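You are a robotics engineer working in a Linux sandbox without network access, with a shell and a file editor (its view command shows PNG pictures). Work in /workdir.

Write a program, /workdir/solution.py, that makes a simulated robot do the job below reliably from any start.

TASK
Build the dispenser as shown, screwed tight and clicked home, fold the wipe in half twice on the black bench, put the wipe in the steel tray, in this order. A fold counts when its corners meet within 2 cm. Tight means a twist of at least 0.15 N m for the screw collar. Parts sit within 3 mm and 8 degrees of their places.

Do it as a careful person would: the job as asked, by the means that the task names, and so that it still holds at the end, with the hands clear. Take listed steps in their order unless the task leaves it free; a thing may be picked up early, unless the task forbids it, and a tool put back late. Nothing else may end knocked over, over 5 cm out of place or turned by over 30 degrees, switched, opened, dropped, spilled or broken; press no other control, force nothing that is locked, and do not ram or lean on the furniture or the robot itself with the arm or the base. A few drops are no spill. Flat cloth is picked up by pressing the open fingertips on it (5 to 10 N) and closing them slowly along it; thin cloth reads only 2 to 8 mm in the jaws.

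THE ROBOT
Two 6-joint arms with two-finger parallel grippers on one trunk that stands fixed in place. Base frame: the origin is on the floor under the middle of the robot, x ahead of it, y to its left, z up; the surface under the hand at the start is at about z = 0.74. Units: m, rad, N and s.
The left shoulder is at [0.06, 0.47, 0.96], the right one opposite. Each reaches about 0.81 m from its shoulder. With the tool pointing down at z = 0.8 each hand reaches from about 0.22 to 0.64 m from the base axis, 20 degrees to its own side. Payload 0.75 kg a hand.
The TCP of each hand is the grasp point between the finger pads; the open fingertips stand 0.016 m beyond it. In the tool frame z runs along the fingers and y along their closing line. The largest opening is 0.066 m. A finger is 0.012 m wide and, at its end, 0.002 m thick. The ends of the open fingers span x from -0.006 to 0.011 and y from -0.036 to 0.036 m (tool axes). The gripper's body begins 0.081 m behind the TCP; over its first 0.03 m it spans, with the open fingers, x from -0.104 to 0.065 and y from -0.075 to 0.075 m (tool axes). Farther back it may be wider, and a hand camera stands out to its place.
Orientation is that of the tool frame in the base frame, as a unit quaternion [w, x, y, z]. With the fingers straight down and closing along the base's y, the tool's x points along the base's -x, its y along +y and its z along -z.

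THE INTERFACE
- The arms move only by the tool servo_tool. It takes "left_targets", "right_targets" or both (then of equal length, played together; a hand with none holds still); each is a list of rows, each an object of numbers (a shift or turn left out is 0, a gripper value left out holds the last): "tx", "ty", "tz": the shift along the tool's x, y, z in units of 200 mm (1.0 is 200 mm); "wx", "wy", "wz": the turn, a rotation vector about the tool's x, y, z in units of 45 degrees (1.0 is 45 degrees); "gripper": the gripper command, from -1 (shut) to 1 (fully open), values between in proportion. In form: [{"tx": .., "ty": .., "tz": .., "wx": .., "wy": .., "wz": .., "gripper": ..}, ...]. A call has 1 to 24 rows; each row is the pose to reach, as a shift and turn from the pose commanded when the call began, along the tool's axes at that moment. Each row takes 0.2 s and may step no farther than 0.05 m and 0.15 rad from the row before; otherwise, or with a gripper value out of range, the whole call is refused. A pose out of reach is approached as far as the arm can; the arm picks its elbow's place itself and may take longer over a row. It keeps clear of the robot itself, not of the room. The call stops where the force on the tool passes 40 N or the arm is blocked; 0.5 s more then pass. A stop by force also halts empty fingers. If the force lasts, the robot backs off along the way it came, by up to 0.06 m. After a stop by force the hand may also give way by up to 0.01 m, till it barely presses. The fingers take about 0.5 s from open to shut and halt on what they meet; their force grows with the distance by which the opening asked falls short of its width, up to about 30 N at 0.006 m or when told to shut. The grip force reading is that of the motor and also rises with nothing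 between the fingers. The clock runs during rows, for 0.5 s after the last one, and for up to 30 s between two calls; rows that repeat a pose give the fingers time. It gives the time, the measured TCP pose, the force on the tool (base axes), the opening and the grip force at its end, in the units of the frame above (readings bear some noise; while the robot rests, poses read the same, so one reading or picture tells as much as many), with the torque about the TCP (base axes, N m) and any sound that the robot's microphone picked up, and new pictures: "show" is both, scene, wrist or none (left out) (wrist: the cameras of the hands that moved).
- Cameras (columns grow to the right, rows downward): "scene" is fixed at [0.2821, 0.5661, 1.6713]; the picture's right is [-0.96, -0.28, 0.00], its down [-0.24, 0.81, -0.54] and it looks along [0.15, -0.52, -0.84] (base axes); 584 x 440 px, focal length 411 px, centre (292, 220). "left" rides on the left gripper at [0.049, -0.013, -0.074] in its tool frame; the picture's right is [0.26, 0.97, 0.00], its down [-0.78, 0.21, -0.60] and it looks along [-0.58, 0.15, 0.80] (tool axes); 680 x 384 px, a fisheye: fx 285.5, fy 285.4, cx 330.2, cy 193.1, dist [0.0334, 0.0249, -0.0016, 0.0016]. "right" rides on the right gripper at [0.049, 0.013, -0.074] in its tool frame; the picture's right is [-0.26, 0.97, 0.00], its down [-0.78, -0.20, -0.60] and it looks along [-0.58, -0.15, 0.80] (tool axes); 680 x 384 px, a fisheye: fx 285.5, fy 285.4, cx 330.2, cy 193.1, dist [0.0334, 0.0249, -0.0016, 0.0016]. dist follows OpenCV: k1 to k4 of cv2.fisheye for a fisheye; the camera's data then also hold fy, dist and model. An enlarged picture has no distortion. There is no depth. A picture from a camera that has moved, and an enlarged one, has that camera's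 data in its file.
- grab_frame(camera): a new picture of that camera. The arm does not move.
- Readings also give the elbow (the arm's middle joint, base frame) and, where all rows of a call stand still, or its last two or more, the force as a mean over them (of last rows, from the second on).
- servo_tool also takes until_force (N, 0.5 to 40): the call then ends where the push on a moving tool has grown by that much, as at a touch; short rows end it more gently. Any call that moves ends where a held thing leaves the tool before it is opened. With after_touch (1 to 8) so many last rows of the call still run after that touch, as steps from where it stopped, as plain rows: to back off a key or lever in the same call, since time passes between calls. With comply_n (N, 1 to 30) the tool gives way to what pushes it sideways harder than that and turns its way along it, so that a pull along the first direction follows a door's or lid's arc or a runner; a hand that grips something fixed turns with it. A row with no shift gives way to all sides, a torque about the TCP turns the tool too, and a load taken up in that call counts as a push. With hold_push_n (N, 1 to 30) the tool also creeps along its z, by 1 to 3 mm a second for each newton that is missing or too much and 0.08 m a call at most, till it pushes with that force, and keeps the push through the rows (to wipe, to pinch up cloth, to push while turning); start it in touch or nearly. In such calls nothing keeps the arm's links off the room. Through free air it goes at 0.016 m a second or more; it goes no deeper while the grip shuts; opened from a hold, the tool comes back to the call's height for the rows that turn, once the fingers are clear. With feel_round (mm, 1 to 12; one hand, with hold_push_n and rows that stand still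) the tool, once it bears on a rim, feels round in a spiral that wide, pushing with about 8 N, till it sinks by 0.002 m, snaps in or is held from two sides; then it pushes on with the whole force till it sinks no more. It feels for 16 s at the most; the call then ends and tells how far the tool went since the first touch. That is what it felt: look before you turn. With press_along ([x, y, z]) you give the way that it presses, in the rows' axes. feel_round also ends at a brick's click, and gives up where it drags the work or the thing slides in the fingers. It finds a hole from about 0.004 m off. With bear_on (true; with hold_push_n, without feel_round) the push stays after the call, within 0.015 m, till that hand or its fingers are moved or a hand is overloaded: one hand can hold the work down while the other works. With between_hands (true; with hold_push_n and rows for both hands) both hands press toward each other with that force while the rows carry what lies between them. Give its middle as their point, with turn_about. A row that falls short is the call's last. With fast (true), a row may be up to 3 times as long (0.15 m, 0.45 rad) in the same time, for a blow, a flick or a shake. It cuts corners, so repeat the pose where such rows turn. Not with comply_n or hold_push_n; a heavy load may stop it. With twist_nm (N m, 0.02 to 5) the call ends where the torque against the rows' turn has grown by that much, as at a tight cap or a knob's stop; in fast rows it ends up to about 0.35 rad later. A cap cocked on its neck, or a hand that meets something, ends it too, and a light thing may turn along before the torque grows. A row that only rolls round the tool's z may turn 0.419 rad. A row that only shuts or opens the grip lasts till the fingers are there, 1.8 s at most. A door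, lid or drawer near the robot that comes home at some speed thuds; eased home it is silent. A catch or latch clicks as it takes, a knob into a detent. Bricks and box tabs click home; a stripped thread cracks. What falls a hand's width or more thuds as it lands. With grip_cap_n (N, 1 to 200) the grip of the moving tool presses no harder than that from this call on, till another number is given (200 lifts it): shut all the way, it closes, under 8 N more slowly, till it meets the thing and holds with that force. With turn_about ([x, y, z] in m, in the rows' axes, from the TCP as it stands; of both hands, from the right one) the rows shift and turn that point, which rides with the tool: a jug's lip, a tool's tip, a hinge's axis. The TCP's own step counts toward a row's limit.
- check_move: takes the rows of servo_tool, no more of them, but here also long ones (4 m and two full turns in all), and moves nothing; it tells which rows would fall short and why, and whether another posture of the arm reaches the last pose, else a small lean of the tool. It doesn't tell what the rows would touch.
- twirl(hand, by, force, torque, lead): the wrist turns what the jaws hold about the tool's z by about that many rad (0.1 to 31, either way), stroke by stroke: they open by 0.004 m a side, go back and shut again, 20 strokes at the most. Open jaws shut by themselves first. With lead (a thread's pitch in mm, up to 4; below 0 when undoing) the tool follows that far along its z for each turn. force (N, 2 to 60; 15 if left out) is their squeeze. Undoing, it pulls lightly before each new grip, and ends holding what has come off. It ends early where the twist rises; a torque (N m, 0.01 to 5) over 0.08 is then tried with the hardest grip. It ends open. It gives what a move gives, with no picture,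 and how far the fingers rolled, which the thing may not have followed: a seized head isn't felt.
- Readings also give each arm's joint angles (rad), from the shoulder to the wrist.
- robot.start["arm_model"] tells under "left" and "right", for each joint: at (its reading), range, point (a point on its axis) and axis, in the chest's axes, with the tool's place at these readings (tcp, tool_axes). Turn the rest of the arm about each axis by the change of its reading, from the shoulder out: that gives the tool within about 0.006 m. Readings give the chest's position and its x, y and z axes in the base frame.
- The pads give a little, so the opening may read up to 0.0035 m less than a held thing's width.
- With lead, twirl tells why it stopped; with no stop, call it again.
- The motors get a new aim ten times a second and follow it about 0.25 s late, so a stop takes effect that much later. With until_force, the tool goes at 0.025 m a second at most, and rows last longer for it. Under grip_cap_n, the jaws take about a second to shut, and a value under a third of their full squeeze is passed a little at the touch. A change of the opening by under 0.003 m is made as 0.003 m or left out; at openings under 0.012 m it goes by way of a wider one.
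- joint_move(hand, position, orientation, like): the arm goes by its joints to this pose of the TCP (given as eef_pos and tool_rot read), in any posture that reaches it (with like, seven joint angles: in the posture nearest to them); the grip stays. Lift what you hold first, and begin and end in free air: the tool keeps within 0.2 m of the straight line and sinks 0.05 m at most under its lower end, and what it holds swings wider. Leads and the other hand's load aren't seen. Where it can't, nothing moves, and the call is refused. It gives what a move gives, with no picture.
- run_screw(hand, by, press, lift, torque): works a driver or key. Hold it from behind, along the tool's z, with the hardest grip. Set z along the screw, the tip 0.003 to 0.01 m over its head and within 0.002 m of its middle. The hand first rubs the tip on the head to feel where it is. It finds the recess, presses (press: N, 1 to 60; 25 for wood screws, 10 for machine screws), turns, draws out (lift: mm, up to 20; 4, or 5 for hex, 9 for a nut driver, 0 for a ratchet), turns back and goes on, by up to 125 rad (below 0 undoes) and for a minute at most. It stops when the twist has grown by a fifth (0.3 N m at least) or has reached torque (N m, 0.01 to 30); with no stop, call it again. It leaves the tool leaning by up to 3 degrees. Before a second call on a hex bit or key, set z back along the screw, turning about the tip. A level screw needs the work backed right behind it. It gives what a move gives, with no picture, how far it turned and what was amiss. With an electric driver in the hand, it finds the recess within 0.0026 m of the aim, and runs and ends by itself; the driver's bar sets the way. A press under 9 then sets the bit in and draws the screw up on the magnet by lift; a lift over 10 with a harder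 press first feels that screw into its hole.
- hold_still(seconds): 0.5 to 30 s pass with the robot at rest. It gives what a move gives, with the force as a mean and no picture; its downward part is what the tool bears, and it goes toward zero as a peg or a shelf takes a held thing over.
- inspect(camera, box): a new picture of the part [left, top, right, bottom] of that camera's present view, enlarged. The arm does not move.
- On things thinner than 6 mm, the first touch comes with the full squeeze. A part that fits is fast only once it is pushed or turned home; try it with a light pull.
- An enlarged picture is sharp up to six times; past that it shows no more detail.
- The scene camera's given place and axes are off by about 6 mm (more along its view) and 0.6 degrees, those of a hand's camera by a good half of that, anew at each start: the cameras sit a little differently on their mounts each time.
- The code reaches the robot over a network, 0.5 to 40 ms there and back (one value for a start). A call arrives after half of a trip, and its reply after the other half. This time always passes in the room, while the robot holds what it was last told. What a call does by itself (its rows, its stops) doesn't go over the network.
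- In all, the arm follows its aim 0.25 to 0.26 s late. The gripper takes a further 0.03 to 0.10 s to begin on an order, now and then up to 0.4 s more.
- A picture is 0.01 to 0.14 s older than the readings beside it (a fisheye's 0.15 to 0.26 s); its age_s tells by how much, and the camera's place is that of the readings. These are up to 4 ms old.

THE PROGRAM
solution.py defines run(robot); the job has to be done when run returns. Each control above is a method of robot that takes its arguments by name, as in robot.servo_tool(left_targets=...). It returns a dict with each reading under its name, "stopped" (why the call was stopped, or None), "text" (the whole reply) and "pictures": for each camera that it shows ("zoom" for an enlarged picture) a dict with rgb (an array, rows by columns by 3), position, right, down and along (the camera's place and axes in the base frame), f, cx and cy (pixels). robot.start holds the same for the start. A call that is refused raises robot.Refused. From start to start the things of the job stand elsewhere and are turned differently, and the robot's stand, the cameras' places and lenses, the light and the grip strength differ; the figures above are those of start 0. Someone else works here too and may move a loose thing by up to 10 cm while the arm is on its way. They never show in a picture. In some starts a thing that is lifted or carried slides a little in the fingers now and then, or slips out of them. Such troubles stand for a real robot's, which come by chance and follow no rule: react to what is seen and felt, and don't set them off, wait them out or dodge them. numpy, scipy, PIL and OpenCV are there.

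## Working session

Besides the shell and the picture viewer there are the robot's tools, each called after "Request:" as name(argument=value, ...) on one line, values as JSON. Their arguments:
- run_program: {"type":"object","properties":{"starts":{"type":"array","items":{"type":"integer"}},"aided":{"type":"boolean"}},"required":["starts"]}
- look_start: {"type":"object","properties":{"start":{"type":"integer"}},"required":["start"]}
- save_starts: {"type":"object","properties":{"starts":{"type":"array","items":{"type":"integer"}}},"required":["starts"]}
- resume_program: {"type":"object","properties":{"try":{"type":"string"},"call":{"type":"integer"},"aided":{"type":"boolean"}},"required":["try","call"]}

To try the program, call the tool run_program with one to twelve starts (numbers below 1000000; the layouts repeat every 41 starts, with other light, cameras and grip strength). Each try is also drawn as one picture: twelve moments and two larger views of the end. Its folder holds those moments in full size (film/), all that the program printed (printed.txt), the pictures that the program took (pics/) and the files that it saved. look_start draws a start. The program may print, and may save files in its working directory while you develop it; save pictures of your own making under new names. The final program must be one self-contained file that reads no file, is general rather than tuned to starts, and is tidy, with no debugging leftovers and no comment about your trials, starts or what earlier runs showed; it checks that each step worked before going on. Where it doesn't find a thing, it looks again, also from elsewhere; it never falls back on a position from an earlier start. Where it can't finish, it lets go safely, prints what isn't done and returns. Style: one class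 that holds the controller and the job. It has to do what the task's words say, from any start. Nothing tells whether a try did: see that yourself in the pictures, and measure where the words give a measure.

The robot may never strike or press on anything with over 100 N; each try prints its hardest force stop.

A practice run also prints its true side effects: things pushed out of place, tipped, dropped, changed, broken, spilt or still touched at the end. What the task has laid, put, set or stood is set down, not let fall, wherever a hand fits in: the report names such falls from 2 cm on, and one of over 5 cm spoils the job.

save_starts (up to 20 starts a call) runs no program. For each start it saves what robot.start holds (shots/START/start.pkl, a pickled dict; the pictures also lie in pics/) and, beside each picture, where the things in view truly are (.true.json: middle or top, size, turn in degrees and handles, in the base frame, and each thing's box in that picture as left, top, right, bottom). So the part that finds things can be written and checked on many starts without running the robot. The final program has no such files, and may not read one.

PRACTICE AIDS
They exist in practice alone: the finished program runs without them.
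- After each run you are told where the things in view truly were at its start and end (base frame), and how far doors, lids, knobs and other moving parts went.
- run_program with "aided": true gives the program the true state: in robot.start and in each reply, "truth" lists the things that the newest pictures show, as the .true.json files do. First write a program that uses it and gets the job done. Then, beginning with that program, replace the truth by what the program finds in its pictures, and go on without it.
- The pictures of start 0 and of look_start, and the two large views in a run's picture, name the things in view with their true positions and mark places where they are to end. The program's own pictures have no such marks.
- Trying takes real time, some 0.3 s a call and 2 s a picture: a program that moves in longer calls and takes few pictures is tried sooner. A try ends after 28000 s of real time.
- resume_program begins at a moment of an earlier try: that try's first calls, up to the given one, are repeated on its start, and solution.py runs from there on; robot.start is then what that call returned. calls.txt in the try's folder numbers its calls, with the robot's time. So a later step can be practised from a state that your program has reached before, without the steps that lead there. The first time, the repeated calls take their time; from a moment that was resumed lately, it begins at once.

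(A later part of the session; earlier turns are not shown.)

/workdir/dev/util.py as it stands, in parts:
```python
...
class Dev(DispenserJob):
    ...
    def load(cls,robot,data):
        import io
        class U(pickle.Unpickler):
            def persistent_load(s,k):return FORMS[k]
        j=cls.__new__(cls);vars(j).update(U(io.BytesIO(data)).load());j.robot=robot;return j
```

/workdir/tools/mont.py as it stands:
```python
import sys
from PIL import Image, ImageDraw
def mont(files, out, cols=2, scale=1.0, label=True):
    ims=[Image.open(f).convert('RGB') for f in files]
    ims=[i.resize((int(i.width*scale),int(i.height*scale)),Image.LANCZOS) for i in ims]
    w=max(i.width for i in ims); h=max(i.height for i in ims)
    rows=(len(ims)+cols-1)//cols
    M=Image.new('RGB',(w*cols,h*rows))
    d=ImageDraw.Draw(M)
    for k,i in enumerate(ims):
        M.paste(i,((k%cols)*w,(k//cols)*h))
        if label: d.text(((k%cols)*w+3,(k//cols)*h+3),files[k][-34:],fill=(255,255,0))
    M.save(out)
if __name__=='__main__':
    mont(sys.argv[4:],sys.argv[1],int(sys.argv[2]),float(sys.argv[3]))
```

```bash
cd /workdir && ls runs/011_start11 | head -30; wc runs/011_start11/log.txt; grep -v "^ *truth" runs/011_start11/log.txt | cut -c1-260 | tail -90
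```

```text
calls.txt
film
film.png
log.txt
pics
printed.txt
solution.py
state_bottle.pkl
state_collar.pkl
state_cover.pkl
state_dish.pkl
state_pump.pkl
state_sleeve.pkl
state_survey.pkl
t00.pkl
t00_sight_bottle.jpg
t01.pkl
t01_sight_nest.jpg
t02.pkl
t02_held_bottle.jpg
t03_bottle_over.jpg
t04_bottle_down.jpg
t05.pkl
t05_sight_bottle.jpg
t06_bottle_done.jpg
t07.pkl
t07_sight_pump.jpg
t08.pkl
t08_sight_bottle.jpg
t09.pkl
  129  2129 11166 runs/011_start11/log.txt
120 202s over 0.0050 [ 0.7  1.  -0.9  5.6 -0.3 -2.9]
121 203s over 0.0025 [-0.9  1.3 -2.9  3.8  4.9  0.1]
122 203s TRUTH collar over bottle [0.416 0.144 0.787] 0 90.0000 (pump [ 0. -1. 27.] 0 79.0000) (collar [ 1.  0. 89.] 1 131.0000) #17
123 207s down None [ 1.3 -0.5  4.8 -4.9 -7.   1.2] [ 2.4 -2.4  9.2]
124 207s TRUTH collar down bottle [0.416 0.144 0.787] 0 90.0000 (pump [ 1.  0. 28.] 3 80.0000) (collar [ 3. -1. 49.] 5 130.0000) #18
125 263s   !! twirl fingers rolled: 2.862 | strokes: 5 | stopped: the arm has no room for the strokes
125 263s twirl clock: 262.8
left_eef_pos: [0.4245, 0.1447, 0.8504]
left_tool_rot: [-0.078, 0.934, -0.334, -0.094]
left_contact_force: [3.1, -4.4, 2.1]
left_ft_torque: [0.01, 0.03, 0.06]
left_grip_width: 0.0392
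left_gripper_force: 15.2
left_joint angles: [0.756, 0.757, 0.0, 1.127, -0.066, 1.491, -3.06]
left_elbow: [0.241, 0.2989, 1.137]
right_eef_pos: [0.349, -0.4691, 0.9806]
right_tool_rot: [0.004, -0.003, 1.0, 0.003]
right_contact_force: [0.0, -0.1, -0.6]
right_ft_torque: [0.02, -0.02, -0.01]
right_grip_width: 0.0661
right_gripper_force: 0.0
right_joint angles: [0.0, -0.195, 0.0, 2.056, 0.005, 1.274, -0.007]
right_elbow: [0.0601, -0.47, 1.266]
chest position: [0.0001, 0.0001, 0.9599]
chest axes: [[1.0, 0.0, 0.0], [0.0, 1.0, 0.0], [0.0, 0.0, 1.0]]
fingers rolled: 2.862
strokes: 5
stopped: the arm has no room for the strokes [ 0.003 -0.004  0.006 -0.381  0.41  -2.929]
128 266s   !! servo_tool left hand out of reach, approached as far as the arm can: row 1 (row 1: joint 6 at its end (1 is at the shoulder); short by 0.009 m and 0.017 rad)
131 270s sight collar sup 0.81 n 214 [ -2.4   0.4   3.    6.   -4.9 -22.4] at [0.421 0.143 0.834] #19
132 270s TRUTH collar done bottle [0.414 0.144 0.787] 0 90.0000 (pump [ 0.  1. 27.] 0 63.0000) (collar [ 0.  0. 47.] 0 -29.0000) #20
132 270s SAVED collar
132 270s plan sleeve (2.2029 0.0000 [-0.214  0.469  2.008  0.046  0.709  1.375] [-0.753  0.599  1.373  0.046  1.215  0.869])
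136 279s sight sleeve sup 1.00 n 289 [-0.1  0.3  0.6 -0.  -2.8 27.8] at [0.426 0.402 0.753] #21
139 284s at grasp [  6.3  -2.9  -1.6 -11.4 -26.8   2.4]
140 285s gripped 0.0200 [  6.1  -2.9  -1.5 -12.7 -25.4   2.4]
144 292s sight pump sup 0.97 n 34 [-1.9  2.3  0.7  6.5 -5.6  6.3] at [0.422 0.145 0.814] #22
147 295s held sleeve sup 0.82 n 225 [ -1.2   1.4  -0.4  -1.5 -11.7   0.9] at [0.422 0.149 0.902] #23
148 296s over 0.0090 [  0.8   1.6   7.2  -3.2 -15.1  -3.1]
149 297s over 0.0050 [ 1.1 -0.2  2.2 -3.  -9.5  0.5]
150 299s over 0.0025 [-0.4 -0.4 -0.2 -2.7  1.6  0.9]
151 299s TRUTH sleeve over bottle [0.414 0.144 0.787] 0 90.0000 (pump [ 0.  1. 27.] 0 63.0000) (collar [ 0.  0. 47.] 0 -29.0000) (sleeve [ 1.  0. 98.] 0 115.0000) #24
152 302s down None [  8.1  -6.4  21.  -22.4 -35.2   2.2] [-1.4  0.6 23.1]
153 302s TRUTH sleeve down bottle [0.416 0.144 0.787] 1 89.0000 (pump [ 2.  0. 28.] 2 62.0000) (collar [ 2. -1. 47.] 1 -30.0000) (sleeve [ 7. -6. 90.] 12 115.0000) #25
159 309s sight sleeve sup 0.28 n 289 [ 1.   0.7 14.4  1.4 -3.6  2. ] at [0.422 0.145 0.861] #26
160 309s TRUTH sleeve done bottle [0.415 0.144 0.787] 0 90.0000 (pump [ 1.  0. 27.] 0 63.0000) (collar [ 0.  0. 47.] 0 -30.0000) (sleeve [ 1.  0. 67.] 0 118.0000) #27
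160 309s SAVED sleeve
160 309s plan dish (0.6479 0.1745 [-1.05   0.735  1.49   0.251  1.014  1.244] [-0.826  0.591  1.294  0.219  1.356  1.272])
163 314s sight dish sup 0.92 n 477 [ -0.    0.   -1.1   1.   -1.1 -18.9] at [0.333 0.085 0.753] #28
166 319s at grasp [  3.8  -1.8   3.1   2.1 -12.5  -2. ]
167 320s gripped 0.0455 [  3.8  -2.1   3.2   1.7 -10.5  -8.3]
171 326s sight pump sup 0.67 n 21 [ 1.  -0.1 -0.2 -3.5 -0.4  2.3] at [0.424 0.143 0.814] #29
174 329s held dish sup 0.94 n 433 [-0.6  1.2  1.2  8.4  8.7 17.5] at [0.423 0.145 0.899] #30
175 331s over 0.0090 [-0.5  0.9  1.5 -4.5 -2.4 -1.3]
176 332s over 0.0050 [ 1.8 -0.8  2.8 -6.1 -7.7 -1.6]
177 333s over 0.0025 [-2.7  1.2 -2.3 -0.1  9.   9.7]
178 333s TRUTH dish over bottle [0.415 0.144 0.787] 0 90.0000 (pump [ 1.  0. 27.] 0 63.0000) (collar [ 0.  0. 47.] 0 -30.0000) (sleeve [ 1.  0. 67.] 0 118.0000) (dish [ 0. -1. 94.] 1 175.0000) #31
179 334s down None [ 0.4  1.5  3.   7.1 -2.7  3.2] [ 0.4 -1.6 11.9]
180 334s TRUTH dish down bottle [0.416 0.144 0.787] 1 90.0000 (pump [ 1.  0. 28.] 1 63.0000) (collar [ 1.  0. 47.] 1 -30.0000) (sleeve [ 2.  0. 67.] 1 117.0000) (dish [ 2. -1. 90.] 0 174.0000) #32
181 336s press 10 None [-0.9  1.3  2.4 -5.1 12.8 13.8] [ 4.1 -2.3 18.3]
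182 336s TRUTH dish pressed bottle [0.416 0.144 0.787] 0 90.0000 (pump [ 1.  0. 27.] 0 63.0000) (collar [ 0.  0. 47.] 0 -29.0000) (sleeve [ 1.  0. 67.] 1 118.0000) (dish [ 1. -1. 89.] 1 175.0000) #33
183 338s press 18 None [ -2.    0.5   1.6 -34.7  44.9  33.8] [ 2.9  2.1 24.9]
184 338s TRUTH dish pressed bottle [0.416 0.144 0.787] 0 90.0000 (pump [ 0. -1. 27.] 0 63.0000) (collar [-1. -1. 47.] 0 -29.0000) (sleeve [ 0. -1. 67.] 1 119.0000) (dish [ 0. -2. 89.] 1 177.0000) #34
185 340s press 26 None [ -4.   -1.2  -0.5 -69.8  78.4  58.6] [ 2.   3.  28.9]
186 340s TRUTH dish pressed bottle [0.415 0.144 0.787] 0 90.0000 (pump [ 1. -1. 28.] 2 63.0000) (collar [ 0. -1. 47.] 0 -29.0000) (sleeve [ 0. -2. 67.] 3 121.0000) (dish [-1. -3. 89.] 3 178.0000) #35
192 346s sight dish sup 0.89 n 477 [-1.9 -0.9  2.5  1.4 -3.8  1.1] at [0.422 0.142 0.88 ] #36
193 346s TRUTH dish done bottle [0.415 0.144 0.787] 0 90.0000 (pump [ 0. -1. 27.] 0 64.0000) (collar [ 0.  0. 47.] 0 -29.0000) (sleeve [ 1. -1. 67.] 0 121.0000) (dish [ 0. -1. 89.] 0 178.0000) #37
193 346s SAVED dish
193 346s plan cover (0.9405 0.0000 [-0.75   0.491  2.003  0.046  0.693  0.881] [-0.755  0.557  1.332  0.046  1.299  0.867])
196 352s sight cover sup 1.00 n 143 [  0.   -0.2   0.    0.   -0.5 -13.7] at [0.337 0.224 0.748] #38
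199 358s at grasp [ 3.  -3.9  1.9 -3.7 -0.3 -0.4]
200 359s gripped 0.0527 [ 3.6 -3.9  1.9 -3.8 -3.  -0.4]
204 366s sight dish sup 0.86 n 355 [ 0.2 -0.   0.3  2.6 -2.2  5.6] at [0.422 0.142 0.88 ] #39
207 369s held cover sup 0.95 n 134 [-1.1  1.4  0.3 13.6  1.8 -8.9] at [0.419 0.146 0.91 ] #40
208 371s over 0.0090 [-3.1  0.4  1.  -6.6  1.2 -1.4]
209 372s over 0.0050 [  2.6  -3.1   9.3 -15.5 -18.3  -1.6]
210 373s over 0.0025 [-2.2  1.  -1.3  0.6  2.4 -0.6]
211 373s TRUTH cover over bottle [0.415 0.144 0.787] 0 90.0000 (pump [ 0. -1. 27.] 0 64.0000) (collar [ 0.  0. 47.] 0 -29.0000) (sleeve [ 1. -1. 67.] 0 121.0000) (dish [ 0. -1. 89.] 0 178.0000) (cover [ -1.  -1. 108.] 1 -158.0000) #41
212 375s down None [ 0.2 -1.   7.4 -6.4 -4.8 -2.4] [-2.3  1.9 12.8]
213 375s TRUTH cover down bottle [0.416 0.144 0.787] 0 90.0000 (pump [ 0. -2. 28.] 1 64.0000) (collar [ 0. -1. 47.] 1 -29.0000) (sleeve [ 0. -2. 67.] 1 121.0000) (dish [ 0. -3. 89.] 1 178.0000) (cover [  1.  -3. 101.] 1 -158.0000) #42
214 377s   !! servo_tool heard: snap
214 377s press 10 None [-0.7  0.2  6.1  2.2  6.3 -2.8] [ 1.2 -1.7 12.3]
215 377s TRUTH cover pressed bottle [0.416 0.144 0.787] 0 90.0000 (pump [-1. -1. 27.] 0 64.0000) (collar [ 0.  0. 47.] 0 -29.0000) (sleeve [ 0. -2. 67.] 0 120.0000) (dish [-1. -2. 89.] 1 178.0000) (cover [  0.  -2. 100.] 1 -158.0000) #43
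216 378s press 18 None [-1.3  1.1  6.2  7.9  9.1 -4.5] [-3.4  4.1 19.8]
217 378s TRUTH cover pressed bottle [0.415 0.144 0.787] 0 90.0000 (pump [ 0. -1. 27.] 0 64.0000) (collar [ 0.  0. 47.] 0 -29.0000) (sleeve [ 0. -1. 67.] 0 120.0000) (dish [ 0. -1. 89.] 0 178.0000) (cover [  0.  -1. 100.] 0 -158.0000) #44
218 380s press 26 None [-2.3  2.5 -0.1 19.4 22.9 -5.8] [ 2.1 -2.3 22.6]
219 380s TRUTH cover pressed bottle [0.415 0.144 0.787] 0 90.0000 (pump [ 0. -1. 28.] 1 65.0000) (collar [ 0.  0. 47.] 0 -29.0000) (sleeve [ 0. -1. 67.] 0 120.0000) (dish [-1.  0. 89.] 0 177.0000) (cover [ -1.   0. 100.] 0 -159.0000) #45
225 387s sight cover sup 0.90 n 143 [ -0.8   1.1   6.5  -5.8  -0.7 -24.3] at [0.421 0.143 0.887] #46
226 387s TRUTH cover done bottle [0.415 0.144 0.787] 0 90.0000 (pump [-1.  0. 27.] 0 66.0000) (collar [ 0.  0. 47.] 0 -29.0000) (sleeve [ 0.  0. 67.] 0 120.0000) (dish [-1.  0. 89.] 0 177.0000) (cover [ -1.   0. 100.] 0 -159.0000) #47
226 387s SAVED cover
```

```bash
cd /workdir && head -40 runs/011_start11/log.txt | cut -c1-220; cat runs/011_start11/printed.txt | head -30; for s in 10 19 12; do echo == $s; grep -E "TRUTH|twirl f|!!" runs/011_start$s/log.txt | cut -c1-240; done
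```

```text
48 75s errors [ 10.3   0.4  -5.2 -47.2 -39.5 -39.9  -1.1   3.7  -0.3  -5.2  -4.8   2.    3.9   3.1   0.2] [ -13.3    0.    -2.8   42.5  -15.5 -109.3    1.1   -3.7   -1.1    2.3   -1.8    1.1    6.3   -0.4   -1. ] (corner
48 75s SAVED survey
48 75s plan bottle (0.2700 0.0000 [-0.521  0.417  1.802  0.047  0.967  0.08 ] [-0.745  0.634  1.406  0.047  1.146 -0.165])
51 104s sight bottle sup 0.66 n 363 [ 0.2  0.2 -0.3 -2.8 -3.  -1.4] at [0.419 0.273 0.783] #0
54 109s at grasp [-0.3 -0.3 -0.3 -1.1  0.9  2.6]
55 110s gripped 0.0275 [-0.2 -0.2 -0.2 -1.1  0.9  2.6]
59 115s sight nest sup 0.75 n 230 [ 0.  -0.3 -1.   1.7  0.5  1.6] at [0.423 0.144 0.754] #1
62 118s held bottle sup 0.71 n 237 [-1.5 -0.5 -0.5 -2.5  5.9 -2.5] at [0.422 0.144 0.816] #2
63 119s over 0.0090 [-0.1  0.4  1.6  0.4  1.2 -3.4]
64 120s over 0.0050 [ 1.3 -0.6  1.8 -3.5 -6.  -2.8]
65 122s over 0.0025 [ 1.8 -1.5  1.7 -8.3 -8.8  4. ]
66 122s TRUTH bottle over bottle [0.418 0.144 0.809] 1 90.0000 #3
67 124s down None [ 0.3  0.   2.3 -1.6 -3.  -6.6] [ 1.5 -1.8  9.5]
68 124s TRUTH bottle down bottle [0.416 0.145 0.787] 0 89.0000 #4
74 131s sight bottle sup 0.69 n 315 [ -0.3   0.6   2.8  -3.9   0.8 -13.8] at [0.423 0.145 0.787] #5
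75 131s TRUTH bottle done bottle [0.415 0.146 0.787] 0 89.0000 #6
75 131s SAVED bottle
75 131s plan pump (2.2924 0.5236 [ 0.088  0.688  1.938 -1.609  0.749  2.488] [-0.923  0.417  1.801  0.707  0.741  1.805])
78 138s sight pump sup 0.92 n 112 [-0.2  1.8 -0.9  0.6 -0.2 -8.1] at [0.566 0.361 0.751] #7
81 143s at grasp [ 0.  -0.5 -0.4 -2.3  5.   0.8]
82 144s gripped 0.0112 [ 0.3 -0.5 -0.2 -3.4  2.7  0.3]
87 155s sight bottle sup 0.71 n 312 [-0.1 -0.2  0.3  6.2 -5.1  1.3] at [0.422 0.145 0.787] #8
90 159s held pump sup 1.00 n 38 [-1.3  1.  -0.   1.5  4.   3. ] at [0.421 0.146 0.905] #9
91 160s over 0.0090 [ 1.6  0.3 -0.1 -1.7 -2.9  4.4]
92 161s over 0.0050 [ 0.6 -0.3  0.1 -1.6 -2.6  4.8]
93 162s over 0.0025 [ 0.4  1.2 -1.4  5.8 -0.8  0.9]
94 162s TRUTH pump over bottle [0.415 0.146 0.787] 0 89.0000 (pump [  0.  -2. 101.] 0 81.0000) #10
95 166s down None [ 2.5 -0.5 -0.2 -0.7 -8.4 -8. ] [ 1.3 -3.3  6.1]
96 166s TRUTH pump down bottle [0.416 0.144 0.787] 0 89.0000 (pump [ 0. -1. 27.] 0 81.0000) #11
102 173s sight pump sup 1.00 n 64 [ 1.4 -2.3 -0.5  1.1 -1.5 -5. ] at [0.424 0.143 0.814] #12
103 173s TRUTH pump done bottle [0.416 0.144 0.787] 0 90.0000 (pump [ 0. -1. 27.] 0 79.0000) #13
103 173s SAVED pump
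103 173s plan collar (0.9544 0.1745 [-0.534  0.339  2.342 -0.103  0.661 -0.354] [-0.751  0.758  1.152  0.054  1.451  0.083])
107 183s sight collar sup 0.88 n 310 [ 0.  -0.1  0.8  0.7 -0.3  1.6] at [0.27  0.329 0.748] #14
110 188s at grasp [-0.  -0.9 -0.4 -0.8 -0.   7.9]
111 189s gripped 0.0403 [ 0.5 -0.8 -0.4 -0.6 -2.  11.9]
115 197s sight pump sup 0.90 n 67 [  0.3   0.4  -0.1  -2.5  -0.7 -16.3] at [0.424 0.143 0.813] #15
118 200s held collar sup 0.87 n 272 [ -0.9  -0.8  -0.4 -10.   -9.3 -10.2] at [0.425 0.146 0.886] #16
119 201s over 0.0090 [ 1.5  2.7  0.3  9.1 -4.1  6.8]
120 202s over 0.0050 [ 0.7  1.  -0.9  5.6 -0.3 -2.9]
== 10
66 121s TRUTH bottle over bottle [0.415 0.294 0.806] 1 0.0000 #3
68 123s TRUTH bottle down bottle [0.416 0.294 0.787] 1 0.0000 #4
75 130s TRUTH bottle done bottle [0.416 0.294 0.787] 0 0.0000 #6
93 157s TRUTH pump over bottle [0.416 0.294 0.787] 0 0.0000 (pump [ -1.  -1. 102.] 0 177.0000) #10
95 161s TRUTH pump down bottle [0.416 0.294 0.787] 0 0.0000 (pump [ 1. -2. 28.] 0 177.0000) #11
102 167s TRUTH pump done bottle [0.416 0.294 0.787] 0 0.0000 (pump [ 1. -1. 27.] 0 177.0000) #13
120 195s TRUTH collar over bottle [0.416 0.294 0.787] 0 0.0000 (pump [ 1. -1. 27.] 0 177.0000) (collar [ 2. -1. 92.] 0 2.0000) #17
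122 199s TRUTH collar down bottle [0.416 0.294 0.787] 0 0.0000 (pump [ 1.  0. 29.] 7 176.0000) (collar [ 3. -3. 49.] 7 2.0000) #18
123 265s   !! twirl fingers rolled: 2.129 | strokes: 5
130 272s TRUTH collar done bottle [0.414 0.294 0.787] 0 1.0000 (pump [ 0.  0. 27.] 0 134.0000) (collar [ 0.  0. 47.] 0 -103.0000) #20
== 19
66 120s TRUTH bottle over bottle [0.518 0.245 0.808] 0 -90.0000 #3
68 122s TRUTH bottle down bottle [0.516 0.244 0.787] 0 -90.0000 #4
75 129s TRUTH bottle done bottle [0.516 0.244 0.787] 0 -90.0000 #6
94 159s TRUTH pump over bottle [0.516 0.244 0.787] 0 -90.0000 (pump [ -2.   0. 103.] 0 144.0000) #10
96 164s TRUTH pump down bottle [0.516 0.244 0.787] 0 -90.0000 (pump [-1. -1. 28.] 0 144.0000) #11
103 170s TRUTH pump done bottle [0.516 0.244 0.787] 0 -90.0000 (pump [-1. -1. 27.] 0 144.0000) #13
121 197s TRUTH collar over bottle [0.516 0.244 0.787] 0 -90.0000 (pump [-1. -1. 27.] 0 144.0000) (collar [-1. -1. 93.] 0 -14.0000) #17
123 201s TRUTH collar down bottle [0.516 0.244 0.787] 0 -90.0000 (pump [ 0. -1. 27.] 0 142.0000) (collar [ 0.  0. 47.] 0 -14.0000) #18
124 265s   !! twirl fingers rolled: 1.815 | strokes: 4 | stopped: the grip shut on nothing
131 273s TRUTH collar done bottle [0.514 0.244 0.787] 0 -90.0000 (pump [ 0.  1. 27.] 0 139.0000) (collar [ 0.  0. 46.] 0 -118.0000) #20
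149 298s TRUTH sleeve over bottle [0.514 0.244 0.787] 0 -90.0000 (pump [ 0.  1. 27.] 0 139.0000) (collar [ 0.  0. 46.] 0 -118.0000) (sleeve [-1.  3. 96.] 6 86.0000) #24
151 302s TRUTH sleeve down bottle [0.516 0.246 0.787] 1 -90.0000 (pump [ 1.  1. 28.] 1 140.0000) (collar [ 1. -1. 46.] 1 -118.0000) (sleeve [ 1. -1. 67.] 5 86.0000) #25
158 309s TRUTH sleeve done bottle [0.516 0.246 0.787] 0 -90.0000 (pump [ 0.  0. 27.] 0 139.0000) (collar [ 0.  0. 46.] 0 -118.0000) (sleeve [ 0.  1. 66.] 0 86.0000) #27
== 12
66 122s TRUTH bottle over bottle [0.415 0.295 0.807] 1 -180.0000 #3
68 125s TRUTH bottle down bottle [0.416 0.296 0.787] 0 180.0000 #4
75 131s TRUTH bottle done bottle [0.416 0.296 0.787] 0 -180.0000 #6
94 161s TRUTH pump over bottle [0.416 0.296 0.787] 0 -180.0000 (pump [  0.   0. 103.] 0 -21.0000) #10
96 166s TRUTH pump down bottle [0.416 0.296 0.787] 0 -180.0000 (pump [ 0.  0. 28.] 0 -21.0000) #11
103 172s TRUTH pump done bottle [0.416 0.296 0.787] 0 -180.0000 (pump [ 0.  0. 27.] 0 -21.0000) #13
121 198s TRUTH collar over bottle [0.416 0.296 0.787] 0 -180.0000 (pump [ 0.  0. 27.] 0 -21.0000) (collar [-2.  0. 93.] 0 -91.0000) #17
123 203s TRUTH collar down bottle [0.416 0.296 0.787] 1 -180.0000 (pump [ 0. -1. 28.] 1 -21.0000) (collar [ 0. -2. 50.] 1 -91.0000) #18
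124 254s   !! twirl fingers rolled: 0.576 | strokes: 4 | stopped: the arm has no room for the strokes
131 261s TRUTH collar done bottle [0.416 0.295 0.787] 0 -180.0000 (pump [ 0.  0. 27.] 0 -25.0000) (collar [ 0.  0. 47.] 0 -121.0000) #20
151 293s TRUTH sleeve over bottle [0.416 0.295 0.787] 0 -180.0000 (pump [ 0.  0. 27.] 0 -25.0000) (collar [ 0.  0. 47.] 0 -121.0000) (sleeve [ 1.  2. 98.] 1 -68.0000) #24
153 297s TRUTH sleeve down bottle [0.418 0.294 0.788] 4 -180.0000 (pump [ 3. -1. 28.] 6 -24.0000) (collar [ 4. -1. 47.] 4 -121.0000) (sleeve [10.  0. 79.] 18 -80.0000) #25
160 303s TRUTH sleeve done bottle [0.415 0.294 0.787] 0 -180.0000 (pump [ 0.  0. 27.] 0 -24.0000) (collar [ 0.  0. 47.] 0 -121.0000) (sleeve [ 0.  0. 67.] 0 -89.0000) #27
```

```bash
cd /workdir && cat shots/0/pics/*scene.true.json | python -c "
import json,sys
d=json.load(sys.stdin)
for t in (d if isinstance(d,list) else d.values()): print(t)
" | cut -c1-420; ls shots/0/pics start0/pics
```

```text
0.0
[{'name': 'dispenser bottle', 'centre': [0.59, 0.209, 0.783], 'size': [0.052, 0.052, 0.086], 'yaw': -68.0, 'tilt': 0, 'foot_top_z': [0.74, 0.826], 'box': [198, 253, 224, 285]}, {'name': 'dispenser pump', 'centre': [0.66, 0.358, 0.752], 'size': [0.029, 0.029, 0.113], 'yaw': 157.0, 'tilt': 81, 'foot_top_z': [0.726, 0.777], 'box': [139, 305, 179, 340]}, {'name': 'travel lock sleeve', 'centre': [0.44, 0.381, 0.752], 'siz
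shots/0/pics:
000_left.json
000_left.png
000_left.true.json
000_right.json
000_right.png
000_right.true.json
000_scene.json
000_scene.png
000_scene.true.json

start0/pics:
000_left.json
000_left.png
000_right.json
000_right.png
000_scene.json
000_scene.png
```

View /workdir/runs/011_start11/film.png

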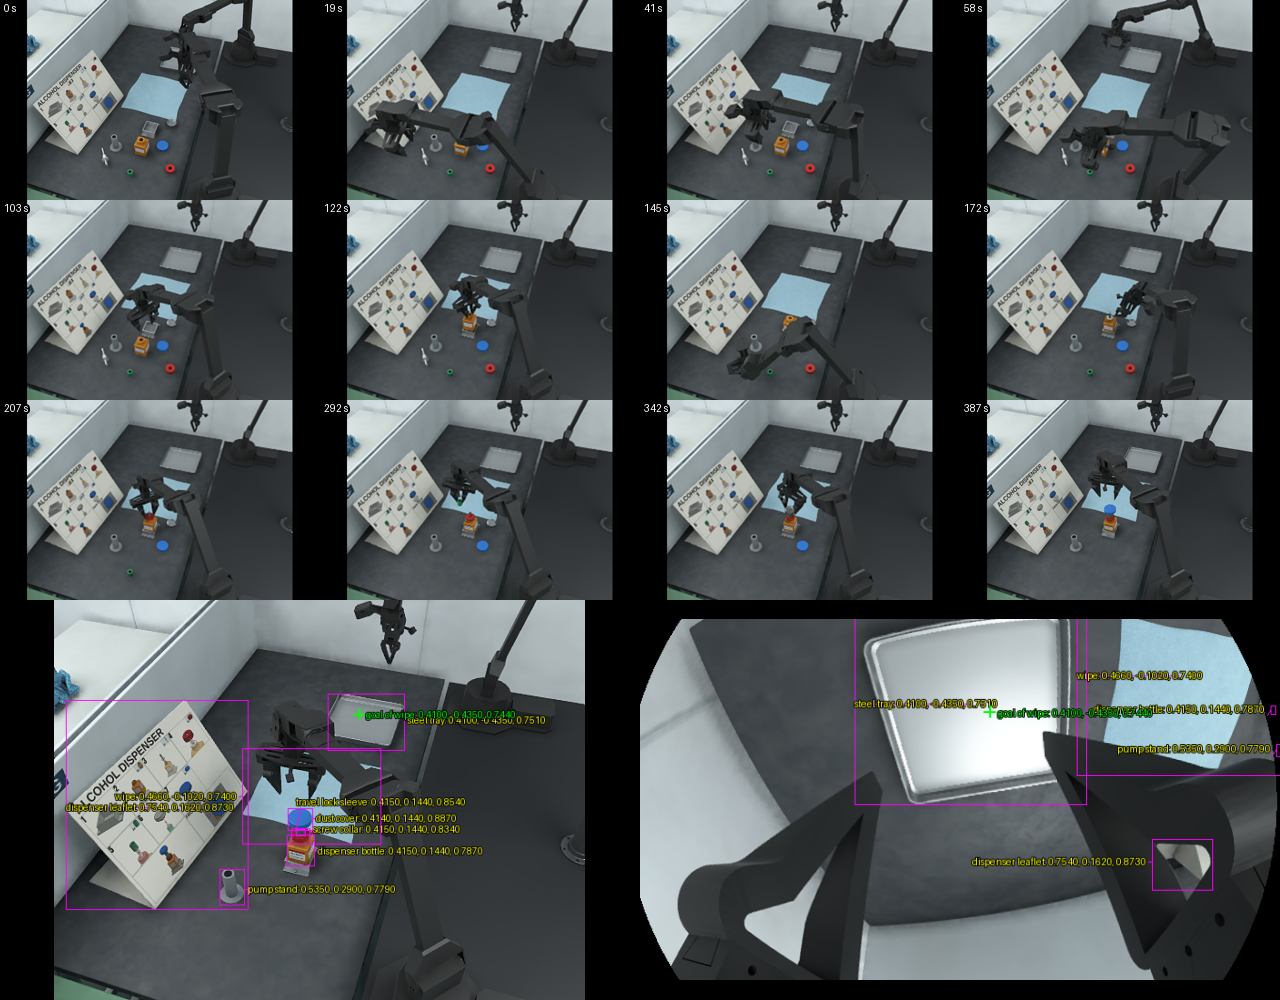

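```bash
cd /workdir && ls tmp pics | head -100; ls runs; cat runs/011_start11/calls.txt | sed -n 118,128p | cut -c1-200
```

```text
pics:

tmp:
a.png
an1.py
an2.py
an3.py
an4.py
an5.py
an6.py
an7.py
an8.py
b.png
c1.py
f1.py
f2.py
g1.py
o1.txt
o2.txt
p1.py
poses.pkl
s1.py
s2.py
world1.pkl
world10.pkl
world11.pkl
world12.pkl
world13.pkl
world14.pkl
world16.pkl
world19.pkl
world2.pkl
world5.pkl
world6.pkl
world8.pkl
001_start0
003_start0
004_start0
004_start41
004_start82
005_start0
006_start11
006_start15
006_start8
007_start8
008_start0
009_start0
010_start1
010_start10
010_start11
010_start12
010_start13
010_start14
010_start16
010_start19
010_start2
010_start5
010_start6
010_start8
011_start10
011_start11
011_start12
011_start19
118 199.6 s inspect
119 200.8 s servo_tool
120 202.0 s servo_tool
121 203.1 s servo_tool
122 203.1 s inspect
123 207.3 s servo_tool
124 207.3 s inspect
125 262.8 s twirl
126 264.0 s servo_tool
127 265.1 s servo_tool
128 265.9 s servo_tool
```

```bash
cd /workdir && grep -l joint_move runs/*/solution.py; for s in 10 19 12; do echo == $s; grep -E "held|over 0.0025|sight (nest|bottle|pump)|plan" runs/011_start$s/log.txt | cut -c1-170; done
```

```text
runs/007_start8/solution.py
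== 10
48 75s plan bottle (0.3574 0.1745 [ 0.037  0.092  2.342 -0.036  0.885  0.035] [-0.491  0.46   1.735  0.053  1.102  0.48 ])
51 102s sight bottle sup 0.67 n 363 [ 0.1  0.2 -0.5 -0.6 -1.6 -2.6] at [0.302 0.478 0.782] #0
59 114s sight nest sup 0.65 n 304 [-0.9  0.4 -0.8 -0.  -0.1 -3. ] at [0.416 0.298 0.754] #1
62 117s held bottle sup 0.79 n 160 [-0.7 -0.6 -0.6  1.  14.4 14.5] at [0.415 0.298 0.818] #2
65 121s over 0.0025 [-1.1 -0.3 -0.4  4.5  1.6  1.1]
74 130s sight bottle sup 0.65 n 315 [ 1.6 -0.9  2.8 -5.4  5.2  8.3] at [0.417 0.297 0.787] #5
75 130s plan pump (3.0005 0.8727 [-0.292  0.883  1.267 -0.477  1.366  2.391] [-0.842  0.526  1.81   0.804  1.303  0.781])
78 136s sight pump sup 0.88 n 129 [ 0.2 -0.5 -1.  -2.   1.8 -6.7] at [0.442 0.234 0.751] #7
86 150s sight bottle sup 0.75 n 303 [ 0.4 -0.3  0.5  1.2 -5.4 -1. ] at [0.418 0.297 0.787] #8
89 154s held pump sup 0.81 n 36 [-1.2 -0.8 -1.9 -4.8 10.3 -2.5] at [0.415 0.294 0.902] #9
92 157s over 0.0025 [-0.2  0.6 -0.4 -1.7 -3.4  2.7]
101 167s sight pump sup 0.91 n 75 [ 1.1 -1.6 -0.1 -5.5  4.1 -4.3] at [0.419 0.295 0.814] #12
102 167s plan collar (0.9090 -0.1745 [-0.807  0.413  2.171 -0.25   0.689  2.474] [-0.392  0.283  1.979 -0.201  0.75   0.746])
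113 188s sight pump sup 0.79 n 61 [-0.3  0.2 -1.1 -0.3 -5.5  4.2] at [0.418 0.295 0.813] #15
116 191s held collar sup 0.85 n 274 [-0.4 -0.5  0.   4.2 -5.2 -5.5] at [0.418 0.293 0.893] #16
119 195s over 0.0025 [-0.4  0.1 -0.4 -2.8  0.8 -0.8]
130 272s plan sleeve (3.9845 0.5236 [ 0.071  0.951  1.146 -0.58   0.713 -2.073] [-0.566  0.637  1.409  0.182  1.574  0.41 ])
144 308s sight pump sup 0.29 n 34 [-3.6 -0.3  2.4 -6.5  5.7 -5.6] at [0.415 0.295 0.816] #22
    seat, goal = self.insert(arm, name, plan)
== 19
48 74s plan bottle (0.2927 0.0000 [-0.389  0.208  2.15  -0.031  0.791 -0.079] [-0.44   0.691  1.3   -0.031  1.158 -0.702])
51 103s sight bottle sup 0.72 n 353 [-0.5  0.2 -0.1 -1.   0.6  1.9] at [0.363 0.341 0.783] #0
59 114s sight nest sup 0.54 n 193 [ 0.5 -0.2 -0.2  1.6  0.1 -0.4] at [0.518 0.246 0.755] #1
62 116s held bottle sup 0.77 n 320 [-0.3  0.8  0.1  4.3 -5.7 -2.3] at [0.518 0.247 0.82 ] #2
65 120s over 0.0025 [ 1.7  0.3  0.8  2.3 -7.  -1.1]
74 129s sight bottle sup 0.81 n 296 [-0.  -0.2  2.2 -3.2  1.1 -5.8] at [0.518 0.246 0.787] #5
75 129s plan pump (2.0948 0.6981 [ 0.218  0.758  1.635 -0.981  0.949  2.157] [-0.721  0.638  1.486  0.762  1.13   1.239])
78 136s sight pump sup 0.97 n 120 [ 0.2 -0.3 -0.8  3.9  2.  -8.6] at [0.555 0.399 0.751] #7
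87 152s sight bottle sup 0.83 n 316 [ 0.5 -0.7  0.4  0.7  0.5  0.8] at [0.519 0.245 0.787] #8
90 156s held pump sup 1.00 n 41 [ 0.  -0.8 -0.9  2.3  5.2 -3.4] at [0.516 0.245 0.901] #9
93 159s over 0.0025 [ 0.1 -0.3  0.9  0.3 -0.7 -2.2]
102 170s sight pump sup 0.93 n 67 [ 0.3 -1.3 -1.  -0.2 -2.6 -3. ] at [0.519 0.244 0.813] #12
103 170s plan collar (0.6715 0.0000 [-0.219  0.593  1.793 -0.03   0.764  1.639] [-0.454  0.677  1.286 -0.03   1.186  1.119])
114 190s sight pump sup 0.84 n 61 [-1.3 -0.3  0.1 -5.   6.8 -0.6] at [0.518 0.243 0.813] #15
117 194s held collar sup 0.88 n 253 [  0.7   0.2  -0.3   1.9   9.1 -14.3] at [0.518 0.243 0.893] #16
120 197s over 0.0025 [ 0.1  0.3  0.2  0.3 -0.3  2.3]
131 273s plan sleeve (4.5222 0.5236 [-0.548  1.135  0.767  0.321  0.812  2.445] [-0.615  0.467  1.718  0.605  0.718  1.829])
142 291s sight pump sup 0.79 n 34 [-1.7  1.2 -1.5 -5.2  6.7 -3.9] at [0.516 0.245 0.812] #22
145 295s held sleeve sup 0.81 n 278 [  2.3  -1.2  -0.  -96.7   5.2  37.9] at [0.516 0.246 0.895] #23
148 298s over 0.0025 [ 0.2  0.6 -0.4  2.8 -0.7  3. ]
158 309s plan dish (2.1212 -0.3491 [-0.59   0.563  1.875  0.506  0.538 -1.289] [-0.57   0.507  1.465  0.333  1.043 -1.257])
170 332s sight pump sup 0.00 n 0 [0. 0. 0. 0. 0. 0.] at [0.518 0.244 0.814] #29
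    seat, goal = self.insert(arm, name, plan)
== 12
48 76s plan bottle (0.2598 0.0000 [-0.473  0.617  1.447 -0.001  1.051 -0.011] [-0.462  0.363  1.89  -0.001  0.862  0.04 ])
51 105s sight bottle sup 0.67 n 363 [-0.6  0.1 -0.2 -1.7 -1.9 -3.2] at [0.489 0.253 0.783] #0
59 116s sight nest sup 0.79 n 242 [ 0.5  0.5 -1.  -0.3  0.1 -1.2] at [0.411 0.298 0.754] #1
62 119s held bottle sup 0.80 n 235 [ 1.5 -0.1 -0.6 -0.7 -2.7 -3.2] at [0.412 0.298 0.82 ] #2
65 122s over 0.0025 [-1.2 -0.4 -0.1 -0.5  5.8  2. ]
74 131s sight bottle sup 0.78 n 315 [ 0.2  0.2  2.7 -2.8 -2.4 -4. ] at [0.411 0.299 0.787] #5
75 131s plan pump (2.3549 -0.6981 [-0.908  0.681  1.829  0.378  1.253  0.324] [-0.138  0.472  1.779 -0.673  1.247  2.273])
78 138s sight pump sup 0.82 n 130 [-0.3  0.2 -0.1  3.6  0.2 -4.4] at [0.298 0.322 0.751] #7
87 154s sight bottle sup 0.73 n 292 [-0.6 -0.8  0.2  2.8 -0.8 -0.3] at [0.411 0.298 0.787] #8
90 158s held pump sup 0.91 n 114 [ 0.8  0.3 -0.5  3.4  1.6  2.4] at [0.412 0.298 0.902] #9
93 161s over 0.0025 [ 0.8 -0.4  0.2 -1.3 -3.2  0.2]
102 172s sight pump sup 0.88 n 43 [-0.3 -0.5 -0.2 -0.1 -0.1 -2. ] at [0.41  0.298 0.813] #12
103 172s plan collar (0.7857 -0.1745 [ 0.317  0.444  2.107 -0.228  0.674  2.321] [-0.384  0.366  1.845 -0.191  0.981  2.066])
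114 192s sight pump sup 0.90 n 61 [ 0.2  0.1 -0.1  0.5  3.  -9. ] at [0.411 0.298 0.813] #15
117 195s held collar sup 0.91 n 247 [ 0.8 -0.  -0.7 -4.3  0.3 -7. ] at [0.412 0.299 0.891] #16
120 198s over 0.0025 [-0.5 -0.1  0.8  0.9  2.   2.1]
131 261s plan sleeve (4.0513 -0.5236 [-0.014  0.972  1.091  0.238  0.557 -0.449] [-0.712  0.234  2.095  0.739  0.746 -1.781])
144 286s sight pump sup 0.81 n 32 [ 0.8 -0.5  0.5 -3.6 -5.2 -0.5] at [0.411 0.297 0.814] #22
147 289s held sleeve sup 1.00 n 226 [-0.2  0.6 -0.7 -0.6 -3.7 -6.2] at [0.411 0.298 0.903] #23
150 293s over 0.0025 [ 0.3  1.5  0.   9.8  1.2 -7.3]
160 303s plan dish (0.5272 0.0000 [ 0.162  0.571  1.798 -0.001  0.744 -1.943] [-0.452  0.244  1.843 -0.001  1.026 -1.775])
171 321s sight pump sup 0.00 n 0 [0. 0. 0. 0. 0. 0.] at [0.411 0.298 0.814] #29
    seat, goal = self.insert(arm, name, plan)
```

```bash
cd /workdir && ls runs/011_start11/*.jpg | tr '\n' ' ' | sed 's#runs/011_start11/##g'; cd runs/011_start11 && python ../../tools/mont.py ../../tmp/a.png 4 0.5 t15*.jpg t16*.jpg t22*.jpg t23*.jpg t29*.jpg t30*.jpg t39*.jpg t40*.jpg t20*.jpg t27*.jpg t37*.jpg t47*.jpg
```

```text
t00_sight_bottle.jpg t01_sight_nest.jpg t02_held_bottle.jpg t03_bottle_over.jpg t04_bottle_down.jpg t05_sight_bottle.jpg t06_bottle_done.jpg t07_sight_pump.jpg t08_sight_bottle.jpg t09_held_pump.jpg t10_pump_over.jpg t11_pump_down.jpg t12_sight_pump.jpg t13_pump_done.jpg t14_sight_collar.jpg t15_sight_pump.jpg t16_held_collar.jpg t17_collar_over.jpg t18_collar_down.jpg t19_sight_collar.jpg t20_collar_done.jpg t21_sight_sleeve.jpg t22_sight_pump.jpg t23_held_sleeve.jpg t24_sleeve_over.jpg t25_sleeve_down.jpg t26_sight_sleeve.jpg t27_sleeve_done.jpg t28_sight_dish.jpg t29_sight_pump.jpg t30_held_dish.jpg t31_dish_over.jpg t32_dish_down.jpg t33_dish_pressed.jpg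 t34_dish_pressed.jpg t35_dish_pressed.jpg t36_sight_dish.jpg t37_dish_done.jpg t38_sight_cover.jpg t39_sight_dish.jpg t40_held_cover.jpg t41_cover_over.jpg t42_cover_down.jpg t43_cover_pressed.jpg t44_cover_pressed.jpg t45_cover_pressed.jpg t46_sight_cover.jpg t47_cover_done.jpg 
```

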